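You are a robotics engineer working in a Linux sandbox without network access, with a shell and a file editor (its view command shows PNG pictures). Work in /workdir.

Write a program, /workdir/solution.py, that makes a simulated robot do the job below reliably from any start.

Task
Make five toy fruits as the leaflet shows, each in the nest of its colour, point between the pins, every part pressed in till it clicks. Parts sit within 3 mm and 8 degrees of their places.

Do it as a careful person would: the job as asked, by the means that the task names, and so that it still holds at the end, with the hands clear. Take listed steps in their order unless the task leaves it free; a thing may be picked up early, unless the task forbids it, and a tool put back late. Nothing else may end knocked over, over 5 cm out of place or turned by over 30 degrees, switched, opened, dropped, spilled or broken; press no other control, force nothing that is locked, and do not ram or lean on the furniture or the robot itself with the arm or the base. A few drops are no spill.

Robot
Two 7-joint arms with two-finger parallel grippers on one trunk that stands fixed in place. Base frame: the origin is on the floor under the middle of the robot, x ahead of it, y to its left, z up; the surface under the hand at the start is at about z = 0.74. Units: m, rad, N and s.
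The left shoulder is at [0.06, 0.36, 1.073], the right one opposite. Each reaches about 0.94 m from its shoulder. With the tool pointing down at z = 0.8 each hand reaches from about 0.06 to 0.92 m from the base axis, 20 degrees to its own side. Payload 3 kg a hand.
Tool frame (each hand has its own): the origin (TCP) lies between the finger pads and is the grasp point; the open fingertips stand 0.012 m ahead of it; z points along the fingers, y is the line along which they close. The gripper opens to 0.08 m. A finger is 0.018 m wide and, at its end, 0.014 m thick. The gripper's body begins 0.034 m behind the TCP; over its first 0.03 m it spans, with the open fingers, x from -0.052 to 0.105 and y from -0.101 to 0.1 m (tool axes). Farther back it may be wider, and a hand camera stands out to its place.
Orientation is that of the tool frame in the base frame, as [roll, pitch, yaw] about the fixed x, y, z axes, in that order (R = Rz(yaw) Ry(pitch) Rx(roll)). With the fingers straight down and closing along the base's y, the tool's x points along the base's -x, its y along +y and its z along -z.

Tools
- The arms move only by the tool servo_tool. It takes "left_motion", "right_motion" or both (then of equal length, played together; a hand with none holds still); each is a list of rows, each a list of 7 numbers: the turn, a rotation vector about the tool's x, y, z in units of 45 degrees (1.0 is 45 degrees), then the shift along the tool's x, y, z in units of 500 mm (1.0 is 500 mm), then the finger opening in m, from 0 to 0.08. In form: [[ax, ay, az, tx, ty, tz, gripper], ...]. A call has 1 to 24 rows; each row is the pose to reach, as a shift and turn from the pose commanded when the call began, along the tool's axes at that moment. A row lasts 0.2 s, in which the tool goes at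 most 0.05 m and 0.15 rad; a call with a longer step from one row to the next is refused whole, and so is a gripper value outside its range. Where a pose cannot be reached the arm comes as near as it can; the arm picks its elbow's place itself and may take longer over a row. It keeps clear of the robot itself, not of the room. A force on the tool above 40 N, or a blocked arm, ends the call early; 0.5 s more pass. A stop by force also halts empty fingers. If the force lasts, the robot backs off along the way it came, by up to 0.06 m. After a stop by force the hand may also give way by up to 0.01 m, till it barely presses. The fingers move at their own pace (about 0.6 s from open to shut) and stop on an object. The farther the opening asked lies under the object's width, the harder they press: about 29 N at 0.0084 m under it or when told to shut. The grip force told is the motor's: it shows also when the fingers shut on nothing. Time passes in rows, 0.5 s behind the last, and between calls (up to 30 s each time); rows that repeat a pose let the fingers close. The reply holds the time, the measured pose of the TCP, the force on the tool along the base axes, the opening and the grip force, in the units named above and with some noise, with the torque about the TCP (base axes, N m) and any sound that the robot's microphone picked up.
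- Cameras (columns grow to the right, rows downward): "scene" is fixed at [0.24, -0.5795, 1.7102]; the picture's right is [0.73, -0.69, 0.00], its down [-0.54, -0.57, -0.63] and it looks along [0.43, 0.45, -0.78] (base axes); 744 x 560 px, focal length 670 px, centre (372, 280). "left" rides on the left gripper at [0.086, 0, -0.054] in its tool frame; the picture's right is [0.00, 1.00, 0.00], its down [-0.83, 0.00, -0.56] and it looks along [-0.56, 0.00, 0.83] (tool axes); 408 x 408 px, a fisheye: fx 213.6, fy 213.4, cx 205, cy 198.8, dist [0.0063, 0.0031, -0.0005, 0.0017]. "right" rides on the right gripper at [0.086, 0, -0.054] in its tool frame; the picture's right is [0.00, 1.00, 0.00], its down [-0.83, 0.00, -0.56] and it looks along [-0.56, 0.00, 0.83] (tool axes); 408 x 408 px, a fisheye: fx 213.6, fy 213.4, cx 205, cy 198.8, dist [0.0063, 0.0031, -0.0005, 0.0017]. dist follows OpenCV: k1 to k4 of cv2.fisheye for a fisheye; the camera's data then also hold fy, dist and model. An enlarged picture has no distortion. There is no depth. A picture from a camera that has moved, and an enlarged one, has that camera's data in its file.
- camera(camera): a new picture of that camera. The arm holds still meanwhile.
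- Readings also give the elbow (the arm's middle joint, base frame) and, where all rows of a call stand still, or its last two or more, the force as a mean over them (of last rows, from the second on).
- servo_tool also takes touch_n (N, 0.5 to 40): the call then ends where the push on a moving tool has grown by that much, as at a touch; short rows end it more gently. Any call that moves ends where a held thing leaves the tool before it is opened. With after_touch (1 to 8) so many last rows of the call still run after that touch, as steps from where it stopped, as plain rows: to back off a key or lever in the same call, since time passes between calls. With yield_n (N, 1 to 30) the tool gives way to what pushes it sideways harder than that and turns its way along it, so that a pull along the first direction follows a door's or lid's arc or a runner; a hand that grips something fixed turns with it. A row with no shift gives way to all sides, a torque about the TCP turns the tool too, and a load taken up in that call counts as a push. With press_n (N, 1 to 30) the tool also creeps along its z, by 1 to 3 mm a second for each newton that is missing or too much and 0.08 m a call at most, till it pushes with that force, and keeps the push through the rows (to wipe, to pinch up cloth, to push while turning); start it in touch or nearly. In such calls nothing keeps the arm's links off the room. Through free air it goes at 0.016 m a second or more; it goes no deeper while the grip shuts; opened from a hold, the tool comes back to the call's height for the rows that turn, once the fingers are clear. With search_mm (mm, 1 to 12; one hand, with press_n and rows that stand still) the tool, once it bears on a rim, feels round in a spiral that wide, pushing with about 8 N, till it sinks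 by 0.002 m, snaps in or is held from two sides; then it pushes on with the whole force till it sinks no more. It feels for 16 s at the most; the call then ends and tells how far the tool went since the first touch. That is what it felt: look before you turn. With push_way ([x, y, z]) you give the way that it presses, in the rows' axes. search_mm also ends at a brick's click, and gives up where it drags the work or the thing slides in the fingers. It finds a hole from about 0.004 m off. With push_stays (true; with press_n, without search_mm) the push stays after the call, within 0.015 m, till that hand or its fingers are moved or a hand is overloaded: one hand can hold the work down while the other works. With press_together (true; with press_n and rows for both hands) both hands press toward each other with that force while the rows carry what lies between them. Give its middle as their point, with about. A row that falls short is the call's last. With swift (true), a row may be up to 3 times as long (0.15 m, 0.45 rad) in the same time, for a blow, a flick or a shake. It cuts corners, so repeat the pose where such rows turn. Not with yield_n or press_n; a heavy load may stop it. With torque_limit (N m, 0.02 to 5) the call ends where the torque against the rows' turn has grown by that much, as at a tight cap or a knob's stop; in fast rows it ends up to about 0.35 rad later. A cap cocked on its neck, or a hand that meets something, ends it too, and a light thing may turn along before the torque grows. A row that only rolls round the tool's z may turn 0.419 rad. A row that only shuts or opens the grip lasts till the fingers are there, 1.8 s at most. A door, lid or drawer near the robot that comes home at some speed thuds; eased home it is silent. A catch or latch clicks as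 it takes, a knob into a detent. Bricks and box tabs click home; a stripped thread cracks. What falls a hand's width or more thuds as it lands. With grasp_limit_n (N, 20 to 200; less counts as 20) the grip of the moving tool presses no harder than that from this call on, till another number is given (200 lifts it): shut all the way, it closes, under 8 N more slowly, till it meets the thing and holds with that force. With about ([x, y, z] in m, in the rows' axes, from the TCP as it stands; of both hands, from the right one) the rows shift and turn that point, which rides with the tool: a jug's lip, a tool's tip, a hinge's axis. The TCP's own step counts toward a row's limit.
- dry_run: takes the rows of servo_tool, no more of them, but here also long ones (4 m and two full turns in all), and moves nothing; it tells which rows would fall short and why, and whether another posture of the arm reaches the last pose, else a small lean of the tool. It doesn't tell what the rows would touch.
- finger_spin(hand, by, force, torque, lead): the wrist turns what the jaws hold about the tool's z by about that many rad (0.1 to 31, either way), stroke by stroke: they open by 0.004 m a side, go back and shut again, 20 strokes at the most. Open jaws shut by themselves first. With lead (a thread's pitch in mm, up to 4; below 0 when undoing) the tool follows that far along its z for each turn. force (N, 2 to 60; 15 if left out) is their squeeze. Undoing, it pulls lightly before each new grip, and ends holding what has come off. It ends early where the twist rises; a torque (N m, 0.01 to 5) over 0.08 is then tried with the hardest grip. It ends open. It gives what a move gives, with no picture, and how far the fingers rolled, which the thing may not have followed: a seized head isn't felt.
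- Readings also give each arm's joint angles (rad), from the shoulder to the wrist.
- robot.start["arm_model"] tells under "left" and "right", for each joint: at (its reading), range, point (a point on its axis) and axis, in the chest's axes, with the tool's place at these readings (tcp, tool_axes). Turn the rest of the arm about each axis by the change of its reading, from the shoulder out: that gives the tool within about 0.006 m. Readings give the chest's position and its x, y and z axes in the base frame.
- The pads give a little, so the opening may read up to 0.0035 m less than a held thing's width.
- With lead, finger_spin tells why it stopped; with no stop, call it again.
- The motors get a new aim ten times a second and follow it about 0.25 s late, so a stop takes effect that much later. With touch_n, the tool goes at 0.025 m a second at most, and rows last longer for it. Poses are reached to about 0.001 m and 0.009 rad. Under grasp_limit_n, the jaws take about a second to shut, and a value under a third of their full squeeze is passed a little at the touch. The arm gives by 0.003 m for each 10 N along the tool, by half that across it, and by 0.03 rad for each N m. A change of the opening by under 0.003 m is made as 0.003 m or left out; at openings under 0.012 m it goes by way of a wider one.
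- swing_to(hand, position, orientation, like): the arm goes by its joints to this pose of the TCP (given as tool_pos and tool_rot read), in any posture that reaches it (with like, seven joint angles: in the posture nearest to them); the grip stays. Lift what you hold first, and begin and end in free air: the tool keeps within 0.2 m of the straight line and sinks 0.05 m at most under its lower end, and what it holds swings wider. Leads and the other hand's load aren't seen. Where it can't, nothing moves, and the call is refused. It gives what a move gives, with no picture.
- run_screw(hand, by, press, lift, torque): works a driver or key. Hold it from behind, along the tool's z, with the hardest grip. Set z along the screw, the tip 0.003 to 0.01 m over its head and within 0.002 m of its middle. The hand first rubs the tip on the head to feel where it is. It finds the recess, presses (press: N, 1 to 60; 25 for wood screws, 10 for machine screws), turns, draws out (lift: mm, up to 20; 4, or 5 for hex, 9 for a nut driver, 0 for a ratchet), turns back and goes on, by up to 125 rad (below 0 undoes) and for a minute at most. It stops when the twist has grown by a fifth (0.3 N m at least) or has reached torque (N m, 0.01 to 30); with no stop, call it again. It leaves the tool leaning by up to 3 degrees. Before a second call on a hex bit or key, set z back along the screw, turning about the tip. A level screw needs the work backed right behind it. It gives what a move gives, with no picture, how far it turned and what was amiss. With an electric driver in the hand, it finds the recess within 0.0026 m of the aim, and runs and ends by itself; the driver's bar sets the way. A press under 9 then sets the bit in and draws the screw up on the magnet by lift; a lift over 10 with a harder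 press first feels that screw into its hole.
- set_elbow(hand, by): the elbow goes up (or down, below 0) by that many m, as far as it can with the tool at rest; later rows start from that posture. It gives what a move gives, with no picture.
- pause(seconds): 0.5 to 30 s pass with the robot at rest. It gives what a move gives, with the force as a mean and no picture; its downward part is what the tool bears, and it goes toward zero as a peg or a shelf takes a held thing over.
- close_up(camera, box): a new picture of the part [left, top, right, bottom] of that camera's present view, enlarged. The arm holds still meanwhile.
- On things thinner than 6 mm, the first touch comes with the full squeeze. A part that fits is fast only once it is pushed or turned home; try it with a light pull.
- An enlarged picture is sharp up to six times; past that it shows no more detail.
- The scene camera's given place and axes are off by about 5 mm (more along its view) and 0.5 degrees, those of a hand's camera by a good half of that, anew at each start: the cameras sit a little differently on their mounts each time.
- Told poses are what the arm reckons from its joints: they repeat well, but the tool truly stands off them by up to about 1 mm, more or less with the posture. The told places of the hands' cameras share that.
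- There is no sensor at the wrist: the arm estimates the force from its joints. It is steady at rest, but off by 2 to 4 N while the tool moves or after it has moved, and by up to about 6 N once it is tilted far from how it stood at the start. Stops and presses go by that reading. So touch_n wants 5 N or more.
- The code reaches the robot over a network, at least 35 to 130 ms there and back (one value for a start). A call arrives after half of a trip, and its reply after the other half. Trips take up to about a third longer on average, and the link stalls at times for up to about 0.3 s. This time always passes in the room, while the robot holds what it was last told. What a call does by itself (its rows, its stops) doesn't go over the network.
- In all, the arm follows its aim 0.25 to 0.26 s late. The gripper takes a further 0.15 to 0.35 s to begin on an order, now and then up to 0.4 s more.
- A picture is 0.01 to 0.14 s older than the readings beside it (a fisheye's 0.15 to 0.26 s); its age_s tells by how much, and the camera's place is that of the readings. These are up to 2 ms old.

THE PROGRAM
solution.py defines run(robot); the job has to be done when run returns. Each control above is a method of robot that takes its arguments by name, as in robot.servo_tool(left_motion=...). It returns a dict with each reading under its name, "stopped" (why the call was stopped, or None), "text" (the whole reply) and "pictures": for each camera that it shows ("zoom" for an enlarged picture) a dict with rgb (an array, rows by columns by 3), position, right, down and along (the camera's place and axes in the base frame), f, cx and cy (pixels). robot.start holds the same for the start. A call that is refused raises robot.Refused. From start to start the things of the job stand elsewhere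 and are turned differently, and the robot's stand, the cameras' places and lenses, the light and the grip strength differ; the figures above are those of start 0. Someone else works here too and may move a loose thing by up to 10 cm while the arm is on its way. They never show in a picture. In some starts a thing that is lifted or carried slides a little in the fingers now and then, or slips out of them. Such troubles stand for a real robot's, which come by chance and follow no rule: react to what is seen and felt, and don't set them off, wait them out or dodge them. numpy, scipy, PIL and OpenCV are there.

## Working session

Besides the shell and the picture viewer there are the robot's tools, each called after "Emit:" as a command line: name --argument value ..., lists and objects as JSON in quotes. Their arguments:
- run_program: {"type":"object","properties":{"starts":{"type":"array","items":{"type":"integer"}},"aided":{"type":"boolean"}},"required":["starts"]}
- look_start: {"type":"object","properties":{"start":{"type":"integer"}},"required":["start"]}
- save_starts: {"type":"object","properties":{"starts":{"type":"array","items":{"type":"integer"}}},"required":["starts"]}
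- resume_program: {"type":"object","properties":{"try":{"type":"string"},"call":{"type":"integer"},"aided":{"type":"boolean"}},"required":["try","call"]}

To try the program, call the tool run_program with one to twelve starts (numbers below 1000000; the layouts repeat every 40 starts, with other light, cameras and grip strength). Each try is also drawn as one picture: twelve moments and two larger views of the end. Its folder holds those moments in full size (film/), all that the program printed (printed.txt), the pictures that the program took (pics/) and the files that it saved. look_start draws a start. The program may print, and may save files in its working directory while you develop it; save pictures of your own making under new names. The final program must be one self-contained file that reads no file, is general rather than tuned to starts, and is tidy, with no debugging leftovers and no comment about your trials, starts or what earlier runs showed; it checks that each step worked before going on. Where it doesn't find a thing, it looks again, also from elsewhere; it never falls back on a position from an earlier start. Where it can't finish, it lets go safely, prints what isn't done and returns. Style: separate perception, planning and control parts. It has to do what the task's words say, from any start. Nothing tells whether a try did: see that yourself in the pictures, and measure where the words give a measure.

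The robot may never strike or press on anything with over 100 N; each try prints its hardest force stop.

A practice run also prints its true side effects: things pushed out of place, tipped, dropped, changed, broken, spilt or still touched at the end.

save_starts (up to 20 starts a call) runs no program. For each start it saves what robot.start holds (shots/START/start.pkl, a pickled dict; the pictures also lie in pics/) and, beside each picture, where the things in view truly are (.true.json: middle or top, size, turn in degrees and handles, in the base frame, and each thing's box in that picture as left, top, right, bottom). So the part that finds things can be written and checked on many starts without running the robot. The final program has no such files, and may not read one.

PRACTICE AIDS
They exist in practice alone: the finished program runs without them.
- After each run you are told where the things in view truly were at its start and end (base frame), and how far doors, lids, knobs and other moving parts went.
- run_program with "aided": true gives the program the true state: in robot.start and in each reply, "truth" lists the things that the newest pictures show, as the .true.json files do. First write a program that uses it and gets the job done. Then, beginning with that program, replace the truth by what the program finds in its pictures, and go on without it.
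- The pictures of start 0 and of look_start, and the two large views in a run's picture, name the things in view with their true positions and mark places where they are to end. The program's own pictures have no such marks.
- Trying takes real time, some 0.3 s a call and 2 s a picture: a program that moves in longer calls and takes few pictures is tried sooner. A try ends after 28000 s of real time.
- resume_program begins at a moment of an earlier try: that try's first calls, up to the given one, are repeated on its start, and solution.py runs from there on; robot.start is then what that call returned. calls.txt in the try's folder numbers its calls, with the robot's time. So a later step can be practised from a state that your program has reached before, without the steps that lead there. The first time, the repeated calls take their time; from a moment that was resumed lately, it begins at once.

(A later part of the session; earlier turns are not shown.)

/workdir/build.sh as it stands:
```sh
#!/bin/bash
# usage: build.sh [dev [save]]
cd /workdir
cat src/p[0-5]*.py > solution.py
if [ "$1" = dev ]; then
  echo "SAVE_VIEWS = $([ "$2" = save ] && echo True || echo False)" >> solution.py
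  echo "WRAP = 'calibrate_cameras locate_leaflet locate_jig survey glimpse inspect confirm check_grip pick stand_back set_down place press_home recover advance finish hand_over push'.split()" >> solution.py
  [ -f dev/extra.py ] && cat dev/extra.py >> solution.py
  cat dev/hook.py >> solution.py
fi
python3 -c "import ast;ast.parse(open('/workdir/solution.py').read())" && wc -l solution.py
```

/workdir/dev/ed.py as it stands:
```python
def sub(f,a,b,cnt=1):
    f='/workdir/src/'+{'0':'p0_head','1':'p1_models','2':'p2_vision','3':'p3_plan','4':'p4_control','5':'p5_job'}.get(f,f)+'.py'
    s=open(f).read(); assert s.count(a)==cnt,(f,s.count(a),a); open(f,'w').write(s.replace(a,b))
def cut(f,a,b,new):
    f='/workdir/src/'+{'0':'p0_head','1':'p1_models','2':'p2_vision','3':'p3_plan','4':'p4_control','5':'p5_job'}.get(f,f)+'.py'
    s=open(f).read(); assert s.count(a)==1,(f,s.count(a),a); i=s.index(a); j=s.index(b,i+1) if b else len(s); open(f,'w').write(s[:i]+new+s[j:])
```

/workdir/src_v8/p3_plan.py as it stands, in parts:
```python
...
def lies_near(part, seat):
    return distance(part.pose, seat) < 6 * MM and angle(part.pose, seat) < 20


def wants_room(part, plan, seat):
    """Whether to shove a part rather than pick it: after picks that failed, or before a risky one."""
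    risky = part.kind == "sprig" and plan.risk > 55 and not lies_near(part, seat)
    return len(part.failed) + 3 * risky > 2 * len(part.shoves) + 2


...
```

```bash
cd /workdir && cat > dev/e16.py <<'EOF'
from ed import *
sub('3', '''    risky = part.kind == "sprig" and plan.risk > 55 and not lies_near(part, seat)''', '''    risky = plan.risk > 55 and not part.at_home and not lies_near(part, seat)''')
EOF
cd dev && python3 e16.py && cd .. && rm dev/extra.py && ./build.sh dev && cat src/p2*.py
```

```text
2101 solution.py


# ---------------------------------------------------------------------------------------
# Perception
# ---------------------------------------------------------------------------------------

# Hue, its half range and the least saturation of each colour, after white balance.
COLOURS = {"red": (1.5, 12, 0.44), "orange": (23.5, 8.5, 0.45), "yellow": (51.5, 10.5, 0.45),
           "green": (82, 17, 0.36), "leaf": (130, 25, 0.28), "purple": (271, 24, 0.3)}
FRUIT_COLOURS = [colour for colour in COLOURS if colour != "leaf"]
POOR_FIT, FAIR_FIT, GOOD_FIT = 0.3, 0.62, 0.78


def ramp(values, middle, width):
    return np.clip(0.5 + (values - middle) / width, 0, 1).astype(np.float32)


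def sample(image, pixels):
    pixels = pixels.astype(np.float32)
    return cv2.remap(image, pixels[..., 0], pixels[..., 1], cv2.INTER_LINEAR)


def white_balance(rgb):
    """The tint of the palest things in a picture."""
    pixels = cv2.blur(rgb, (3, 3)).reshape(-1, 3).astype(np.float32)
    paleness = pixels.min(1)
    low, high = np.percentile(paleness, [88, 98])
    white = pixels[(paleness >= low) & (paleness <= high)].mean(0)
    return white / white.mean()


class View:
    """An enlarged picture with the pose of the camera that took it."""

    def __init__(self, picture, pose, white):
        self.pose = pose
        self.focal = picture["f"]
        self.centre = np.array([picture["cx"], picture["cy"]]) - 0.5
        self.image = cv2.GaussianBlur(picture["rgb"].astype(np.float32), (0, 0), 0.7) / white
        self.size = np.array(self.image.shape[1::-1])
        self.hsv = cv2.cvtColor(cv2.GaussianBlur(self.image, (0, 0), 0.8) + 2, cv2.COLOR_RGB2HSV)
        self.blind = np.zeros(self.image.shape[:2], np.uint8)

    def without(self, clouds):
        """The same view, blind to what lies before or behind the hulls of some point clouds."""
        view = copy.copy(self)
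        view.blind = self.blind.copy()
        for cloud in clouds:
            pixels = self.project(cloud[self.depth(cloud) > 0.02])
            if len(pixels):
                cv2.fillConvexPoly(view.blind, cv2.convexHull(np.rint(pixels).astype(np.int32)), 1)
        return view

    def project(self, points):
        local = transform(inverse(self.pose), points)
        return local[..., :2] / np.maximum(local[..., 2:], MM) * self.focal + self.centre

    def ray(self, pixel):
        """Direction through a pixel, of unit depth."""
        return self.pose[:3, :3] @ np.r_[(pixel - self.centre) / self.focal, 1]

    def depth(self, point):
        return (point - self.pose[:3, 3]) @ self.pose[:3, 2]

    def scale(self, point):
        """Pixels per m at a point."""
        return self.focal / max(self.depth(point), 0.01)

    def shows(self, pixels, margin=6):
        column, row = np.moveaxis(np.clip(pixels, 0, self.size - 1).astype(int), -1, 0)
        inside = np.all((pixels > margin) & (pixels < self.size - margin), axis=-1)
        return inside & (self.blind[row, column] == 0)

    def likeness(self, colour):
        """How much each pixel is of a named colour, of any colour, or dark: 0 to 1."""
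        hue, saturation, value = np.moveaxis(self.hsv, -1, 0)
        if colour == "dark":
            return ramp(-np.log(value + 10), -4.4, 1.3)
        if colour == "any":
            return ramp(saturation, 0.28, 0.25)
        middle, half_range, least = COLOURS[colour]
        off = np.abs((hue - middle + 180) % 360 - 180)
        return ramp(-off, -half_range, 6) * ramp(saturation, least, 0.3)


class Wire:
    """Straight edges, given in mm, with the thing to the left of each as it is seen."""

    def __init__(self, edges):
        start, end = np.moveaxis(np.array(edges, float) * MM, 1, 0)
        self.points = np.vstack([start + t * (end - start) for t in np.linspace(0.1, 0.9, 9)])
        self.tangents = np.tile(unit(end - start), (9, 1))

    def outline(self, view, pose):
        ahead, here = (view.project(transform(pose, self.points + step * self.tangents))
                       for step in (0.1 * MM, 0))
        return self.points, unit(ahead - here) @ [[0, 1], [-1, 0]]


class Solid:
    """A dense cloud of surface points whose silhouette is matched with pictures."""

    def __init__(self, points):
        self.points = thin_out(points, 0.2 * MM)
        self.coarse = thin_out(points, 0.8 * MM)
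        self.sparse = thin_out(points, 3.5 * MM)

    def outline(self, view, pose):
        """The points that lie on the silhouette, and its outward normals there."""
        pixels = view.project(transform(pose, self.points))
        cell = 0.35 * MM * view.scale(pose[:3, 3])
        corner = pixels.min(0) - 4 * cell
        cells = np.clip(np.rint((pixels - corner) / cell), 0, 600).astype(int)
        mask = fill(cells, cells.max(0) + 5)
        contour = max(cv2.findContours(mask, cv2.RETR_EXTERNAL, cv2.CHAIN_APPROX_NONE)[0], key=len)
        contour = contour[:, 0].astype(float)
        tangents = gaussian_filter1d(contour, 2.0, axis=0, order=1, mode="wrap")[::2]
        normals = unit(tangents) @ [[0, 1], [-1, 0]]
        inner = cv2.erode(mask, np.ones((5, 5), np.uint8))
        outer = np.flatnonzero(inner[cells[:, 1], cells[:, 0]] == 0)
        nearest = cKDTree(pixels[outer]).query(corner + (contour[::2] + 2.5 * normals) * cell)[1]
        return self.points[outer[nearest]], normals


def fill(cells, size):
    """A mask of the given size that covers the cells and the gaps between them."""
    cells = cells[np.all((cells >= 0) & (cells < size), axis=1)]
    mask = np.zeros(size[::-1], np.uint8)
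    mask[cells[:, 1], cells[:, 0]] = 1
    return cv2.morphologyEx(mask, cv2.MORPH_CLOSE, np.ones((3, 3), np.uint8))


SHAPES = {"back": Solid(shell_points(True)), "face": Solid(shell_points(False)),
          "sprig": Solid(sprig_points())}


def find_edges(view, likeness, pixels, normals, span):
    """Distance along each normal to the edge where the colour ends, and whether one is there."""
    steps = np.arange(-span - 16, span + 6.01, 0.5)
    lines = pixels[:, None] + normals[:, None] * steps[:, None]
    contrast = np.linalg.norm(gaussian_filter1d(sample(view.image, lines), 1.5, 1, 1), axis=2)
    colour = sample(likeness, lines)
    fading = np.maximum(-gaussian_filter1d(colour, 5, 1, 1), 0)
    # Sheen makes the colour fade a little before the true edge.
    faded = lfilter([0.07], [1, -0.93], fading) * (1 - gaussian_filter1d(colour, 3, 1))
    fading = np.maximum(fading, faded)
    peak = (contrast * fading)[:, 32:-12].argmax(1) + 32
    rows = np.arange(len(pixels))
    around = np.arange(-1, 2)
    for _ in range(4):
        climb = contrast[rows[:, None], peak[:, None] + around].argmax(1) - 1
        peak = peak + climb
    before, top, after = contrast[rows[:, None], peak[:, None] + around].T
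    fine = np.clip(0.5 * (before - after) / np.minimum(before - 2 * top + after, -1e-6), -0.5, 0.5)
    return steps[peak] + 0.5 * fine, fading[rows, peak] > 0.004


@dataclass
class Fit:
    pose: np.ndarray
    quality: float      # share of the model's outline that lies on an edge of the picture


def fit_outline(views, shape, colour, guess, spread, search=2.5, visible=None):
    """Refine a pose until the shape's outline lies on the edges of the colour.

    spread says how far the pose may stray from the guess (mm and degrees, along the guess's
    own axes), search how far off the edges may lie at first (mm). visible picks the model
    points that nothing hides.
    """
    likenesses = [view.likeness(colour) for view in views]
    change, stiffness = np.zeros(6), (0.3 / np.array(spread)) ** 2
    for reach in (search, search, search / 2, search / 2, 0.8, 0.5, 0.5):
        pose, matches, expected = guess @ twist(change), [], 0
        for view, likeness in zip(views, likenesses):
            points, normals = shape.outline(view, pose)
            pixels = view.project(transform(pose, points))
            per_mm = view.scale(transform(pose, points.mean(0))) * MM
            offsets, found = find_edges(view, likeness, pixels, normals, max(2.5, reach * per_mm))
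            seen = view.shows(pixels) & (True if visible is None else visible(points))
            found &= seen
            expected += seen.sum()
            edges = pixels + normals * offsets[:, None]
            matches.append((view, points[found], normals[found] / max(per_mm, 4), edges[found]))

        def misfit(six):
            moved = guess @ twist(six)
            return np.concatenate([((view.project(transform(moved, points)) - edges) * normals).sum(1)
                                   for view, points, normals, edges in matches])

        misfits = misfit(change)
        slopes = np.stack([misfit(change + step) - misfits for step in 0.01 * np.eye(6)], 1) / 0.01
        step = np.zeros(6)
        for width in np.geomspace(reach, max(0.12, reach / 5), 12):
            weighted = slopes.T / (1 + ((misfits + slopes @ step) / width) ** 2)
            step = -np.linalg.solve(weighted @ slopes + np.diag(stiffness),
                                    weighted @ misfits + stiffness * change)
        change = change + step
    return Fit(guess @ twist(change), np.sum(np.abs(misfit(change)) < 0.25) / max(expected, 40))


def best_cover(likeness, cell, view, shape, guess, within):
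    """Slide a shape across a coarse picture; return how well it covers the colour at best, and where."""
    origin = view.project(guess[:3, 3])
    pixels = view.project(transform(guess, shape.coarse))
    inside = fill(np.rint((pixels - origin) / cell).astype(int) + 35, np.array([71, 71]))
    band = cv2.dilate(inside, np.ones((7, 7), np.uint8)) - inside
    inside = cv2.erode(inside, cv2.getStructuringElement(cv2.MORPH_CROSS, (3, 3)))
    kernel = inside / max(inside.sum(), 1) - 0.6 * band / max(band.sum(), 1)
    reach = int(within / MM)
    window = cv2.getRectSubPix(likeness, (71 + 2 * reach,) * 2, tuple((origin + 0.5) / cell + 0.5))
    _, score, _, place = cv2.minMaxLoc(cv2.matchTemplate(window, kernel.astype(np.float32), cv2.TM_CCORR))
    return score, origin + (np.array(place) - reach) * cell


def rough_poses(views, shape, colour, guesses, within, count):
    """Move each guess to where it covers the colour best in all views; return the best few."""
    coarse = []
    for view in views:
        cell = MM * view.scale(guesses[0][:3, 3])
        likeness = np.where(view.blind, np.float32(0.5), view.likeness(colour))
        likeness = cv2.resize(likeness, None, fx=1 / cell, fy=1 / cell, interpolation=cv2.INTER_AREA)
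        coarse.append((np.pad(likeness, 1), cell, view))
    ranked = []
    for guess in guesses:
        scores, pixels = zip(*(best_cover(*picture, shape, guess, within) for picture in coarse))
        place = crossing(views, pixels, guess[:3, 3])
        ranked.append((np.mean(scores), rigid(place, guess[:3, :3])))
    chosen = []
    for score, pose in sorted(ranked, key=lambda entry: -entry[0]):
        if score > 0.3 and len(chosen) < count and all(angle(pose, c) > 18 for c in chosen):
            chosen.append(pose)
    return chosen


def crossing(views, pixels, near):
    """Where the rays through a pixel of each view meet; on a single ray, the point nearest to near."""
    matrix, vector = 0.01 * np.eye(3), 0.01 * near
    for view, pixel in zip(views, pixels):
        ray = unit(view.ray(pixel))
        across = np.eye(3) - np.outer(ray, ray)
        matrix, vector = matrix + across, vector + across @ view.pose[:3, 3]
    return np.linalg.solve(matrix, vector)


def find_part(views, kind, colour, guesses, within, spread=(8, 8, 8, 6, 6, 15), count=3):
    """The best fit of a part near any of the guesses; its quality is 0 if nothing is there."""
    best = Fit(guesses[0], 0.0)
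    for _ in range(2):
        for pose in rough_poses(views, SHAPES[kind], colour, guesses, within, count):
            fit = fit_outline(views, SHAPES[kind], colour, pose, np.array(spread))
            best = max(best, fit, key=lambda f: f.quality)
        if not 0.3 < best.quality < 0.85:
            break
        guesses = [rigid(best.pose[:3, 3], guess[:3, :3]) for guess in guesses]
    return best


def find_level(views, kind, colour, spot):
    """The best fit of a part that lies level and the right way up near a spot."""
    return find_part(views, kind, colour, [rigid(spot) @ turn("z", yaw) for yaw in range(0, 360, 10)], 0.025)


def find_tumbled(views, kind, colour, spot):
    """The best fit of a part that may lie in any way near a spot."""
    heights = np.linspace(-1, 1, 50)
    guesses = [rigid(spot) @ turn("z", 137.5 * index) @ turn("y", np.degrees(np.arccos(height)))
               @ turn("z", yaw) for index, height in enumerate(heights) for yaw in range(0, 360, 24)]
    rough = rough_poses(views, SHAPES[kind], colour, guesses, 0.025, 10)
    if not rough:
        return Fit(rigid(spot), 0.0)
    guesses = [pose @ twist(np.r_[0, 0, 0, nudge]) for pose in rough for nudge in grid(*[[0, -10, 10]] * 3)]
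    return find_part(views, kind, colour, guesses, 0.006, (8, 8, 8, 15, 15, 15), 6)


def find_held(view, kind, colour, guess):
    """The fit of a part in the fingers, taken as not having turned unless that fits clearly worse."""
    steady = find_part([view], kind, colour, [guess], 0.004, (1, 0.5, 1, 0.1, 0.1, 0.1))
    turned = find_part([view], kind, colour, around(guess, [-12, 0, 12], [-12, 0, 12]), 0.006,
                       (1, 0.5, 1, 5, 8, 8))
    return turned if turned.quality > steady.quality + 0.07 else steady


def fit_nested_back(view, colour, guess):
    """The fit of a back shell that sits in its nest, above which only its rim shows."""
    return fit_outline([view], SHAPES["back"], colour, guess, np.array([2, 2, 0.5, 0.3, 0.3, 3]),
                       visible=lambda points: points[:, 2] > -4 * MM)


def align_groove(view, pose):
    """A face shell's pose, turned about its z axis until its groove lies on the one in the picture."""
    along, across = np.radians(np.mgrid[-62:30:2, -13:13.1:0.5])
    band = np.stack([np.sin(along) * np.cos(across), np.sin(across), np.cos(along) * np.cos(across)], -1)
    shade = np.log(view.hsv[..., 2] + 10)

    def sharpness(turned):
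        profiles = sample(shade, view.project(transform(turned, SHELL_RADIUS * band)))
        slopes = gaussian_filter1d(profiles, 4, axis=1, order=1)[:, 6:-6]
        return np.linalg.norm(unit(slopes - slopes.mean(1, keepdims=True)).mean(0))

    return max((pose @ turn("z", yaw) for yaw in np.arange(-30, 30.1, 0.5)), key=sharpness)


def looks_hollow(view, pose):
    """Whether a shell turns its inside, with the rib and posts, toward the camera."""
    per_mm = MM * view.scale(pose[:3, 3])
    steps = np.arange(-10, 10.1, 0.5)
    pixels = view.project(pose[:3, 3]) + grid(steps, steps).reshape(len(steps), -1, 2) * per_mm
    shade = np.log(cv2.GaussianBlur(view.hsv[..., 2], (0, 0), 0.3 * per_mm) + 10)
    return np.mean(np.hypot(*np.gradient(sample(shade, pixels)))) > 0.034


def around(pose, pitches, yaws):
    """A pose and its neighbours, turned about its own y and z axes."""
    return [pose] + [pose @ turn("y", pitch) @ turn("z", yaw) for pitch in pitches for yaw in yaws]


def on_table(point):
    return (WORK_X[0] < point[0] < WORK_X[1] and WORK_Y[0] < point[1] < WORK_Y[1]
            and TABLE_Z - 0.01 < point[2] < TABLE_Z + 0.06)


def coloured_spots(view, colour):
    """Places just above the table where a picture shows a good patch of a colour."""
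    per_m = view.focal * -view.ray(view.size / 2)[2] / (view.pose[2, 3] - PART_Z)
    mask = ((view.likeness(colour) > 0.6) & (view.blind == 0)).astype(np.uint8)
    mask = cv2.morphologyEx(mask, cv2.MORPH_OPEN, np.ones((3, 3), np.uint8))
    merged = cv2.dilate(mask, np.ones((int(10 * MM * per_m),) * 2, np.uint8))
    count, labels = cv2.connectedComponents(merged)
    spots = []
    for label in range(1, count):
        pixels = np.argwhere((labels == label) & (mask > 0))[:, ::-1]
        ray = view.ray(pixels.mean(0))
        if len(pixels) > (8 * MM * per_m) ** 2 and ray[2] < -0.3:
            spots.append(view.pose[:3, 3] + ray * (PART_Z - view.pose[2, 3]) / ray[2])
    return spots


def identify(view, colour, spot):
    """Kind and fit of a part near a spot, taking it to lie level."""
    kind = "sprig" if colour == "leaf" else "back" if looks_hollow(view, rigid(spot)) else "face"
    return kind, find_level([view], kind, colour, spot)


def calibrate_mount(views, opening):
    """The camera's true pose on the hand, from pictures of both pads given in the tool's frame."""
    edges = np.array([[(6.65, 2, 11.72), (6.65, 7.5, 11.72)], [(9.15, 9.3, 10), (9.15, 9.3, -4)],
                      [(8, 7.92, -5.75), (-8, 7.92, -5.75)], [(-8.44, 6.5, -5.33), (-8.44, 1.5, -5.33)]])
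    edges[..., 1] += opening / 2 / MM
    edges = np.vstack([edges[:, ::-1], edges * [1, -1, 1]]) * MM
    pads = Wire(transform(inverse(CAMERA_MOUNT), edges) / MM)
    fit = Fit(CAMERA_MOUNT, 0.0)
    for search in (8, 2):
        fit = fit_outline(views, pads, "dark", fit.pose, np.array([9, 9, 9, 0.4, 0.4, 0.4]), search)
    return Fit(CAMERA_MOUNT @ inverse(fit.pose) @ CAMERA_MOUNT, fit.quality)


LABEL_OFFSETS = [(2 - index) * NEST_PITCH for index in range(5)]
LABEL_CORNERS = np.array([(-4.5, -20, 0), (-4.5, 20, 0), (4.5, 20, 0), (4.5, -20, 0)])
LABELS = Wire([(LABEL_CORNERS[[k, k - 1]] + [0, offset / MM, 0])
               for offset in LABEL_OFFSETS for k in range(4)])


def rough_jig(views):
    """Pose of the middle label: where five coloured bars stand in a row on a grey plate."""
    cell = 2 * MM
    xs, ys = np.arange(*WORK_X, cell), np.arange(*WORK_Y, cell)
    plane = grid(xs, ys, [LABEL_Z]).reshape(len(xs), len(ys), 3)
    total, weight = np.zeros((2, len(xs), len(ys)), np.float32)
    for view in views:
        pixels = view.project(plane)
        total += sample(view.likeness("any"), pixels) * view.shows(pixels)
        weight += view.shows(pixels)
    coloured = total / np.maximum(weight, 1)
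    offsets = grid(np.arange(-40, 41), np.arange(-80, 81), [0]).reshape(81, 161, 3) * cell
    best = (-1, None)
    for yaw in range(-21, 22, 3):
        x, y, _ = np.moveaxis(transform(turn("z", -yaw), offsets), -1, 0)
        from_label = np.abs(y[..., None] - LABEL_OFFSETS).min(-1)
        bars = (np.abs(x) < 4 * MM) & (from_label < 19 * MM)
        plate = (np.abs(x - 10 * MM) < 14 * MM) & (from_label < 31 * MM) & ~bars
        score = cv2.filter2D(coloured, -1, (bars / bars.sum() - plate / plate.sum()).astype(np.float32))
        place = plane[np.unravel_index(score.argmax(), score.shape)]
        best = max(best, (score.max(), rigid(place) @ turn("z", yaw)), key=lambda entry: entry[0])
    return best[1]


def fit_jig(view, guess, search):
    return fit_outline([view], LABELS, "any", guess, np.array([5, 5, 2, 0.05, 0.05, search / 3]), search)


def label_colours(view, jig):
    """The colour of each label, from left to right."""
    bar = grid(np.linspace(-2, 2, 3), np.linspace(-15, 15, 7), [0])[None] * MM
    return [max(FRUIT_COLOURS, key=lambda colour: sample(
        view.likeness(colour), view.project(transform(jig @ shift(y=offset), bar))).mean())
        for offset in LABEL_OFFSETS]


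def find_leaflet(views):
    """Pose of the middle of the leaflet's foot: the leaning plane on which two pictures agree."""
    cell = 5 * MM
    heights, ys = np.arange(0.02, 0.2, cell), np.arange(-0.65, 0.5, cell)
    sheet = grid(heights, ys, [0]).reshape(len(heights), len(ys), 3)[..., ::-1]
    shades = [np.log(cv2.GaussianBlur(view.image.mean(-1), (0, 0), 1.5) + 10) for view in views]
    width = int(LEAFLET_SIZE[0] / cell)
    best = (-1, None)
    for foot, yaw in grid(np.arange(0.6, 1.15, cell), np.arange(-24, 25, 2)):
        pose = shift(foot, 0, TABLE_Z) @ turn("z", yaw)
        points = transform(pose @ turn("y", LEAFLET_LEAN), sheet)
        slopes = []
        for view, shade in zip(views, shades):
            pixels = view.project(points)
            slope = np.gradient(sample(shade, pixels), axis=1) * view.shows(pixels)
            slopes.append(slope / np.sqrt(cv2.blur(slope ** 2, (5, 5)) + 1e-4))
        agreement = np.convolve((slopes[0] * slopes[1]).mean(0), np.ones(width) / width, "same")
        best = max(best, (agreement.max(), pose @ shift(y=ys[agreement.argmax()])),
                   key=lambda entry: entry[0])
    return Fit(best[1], best[0])
```

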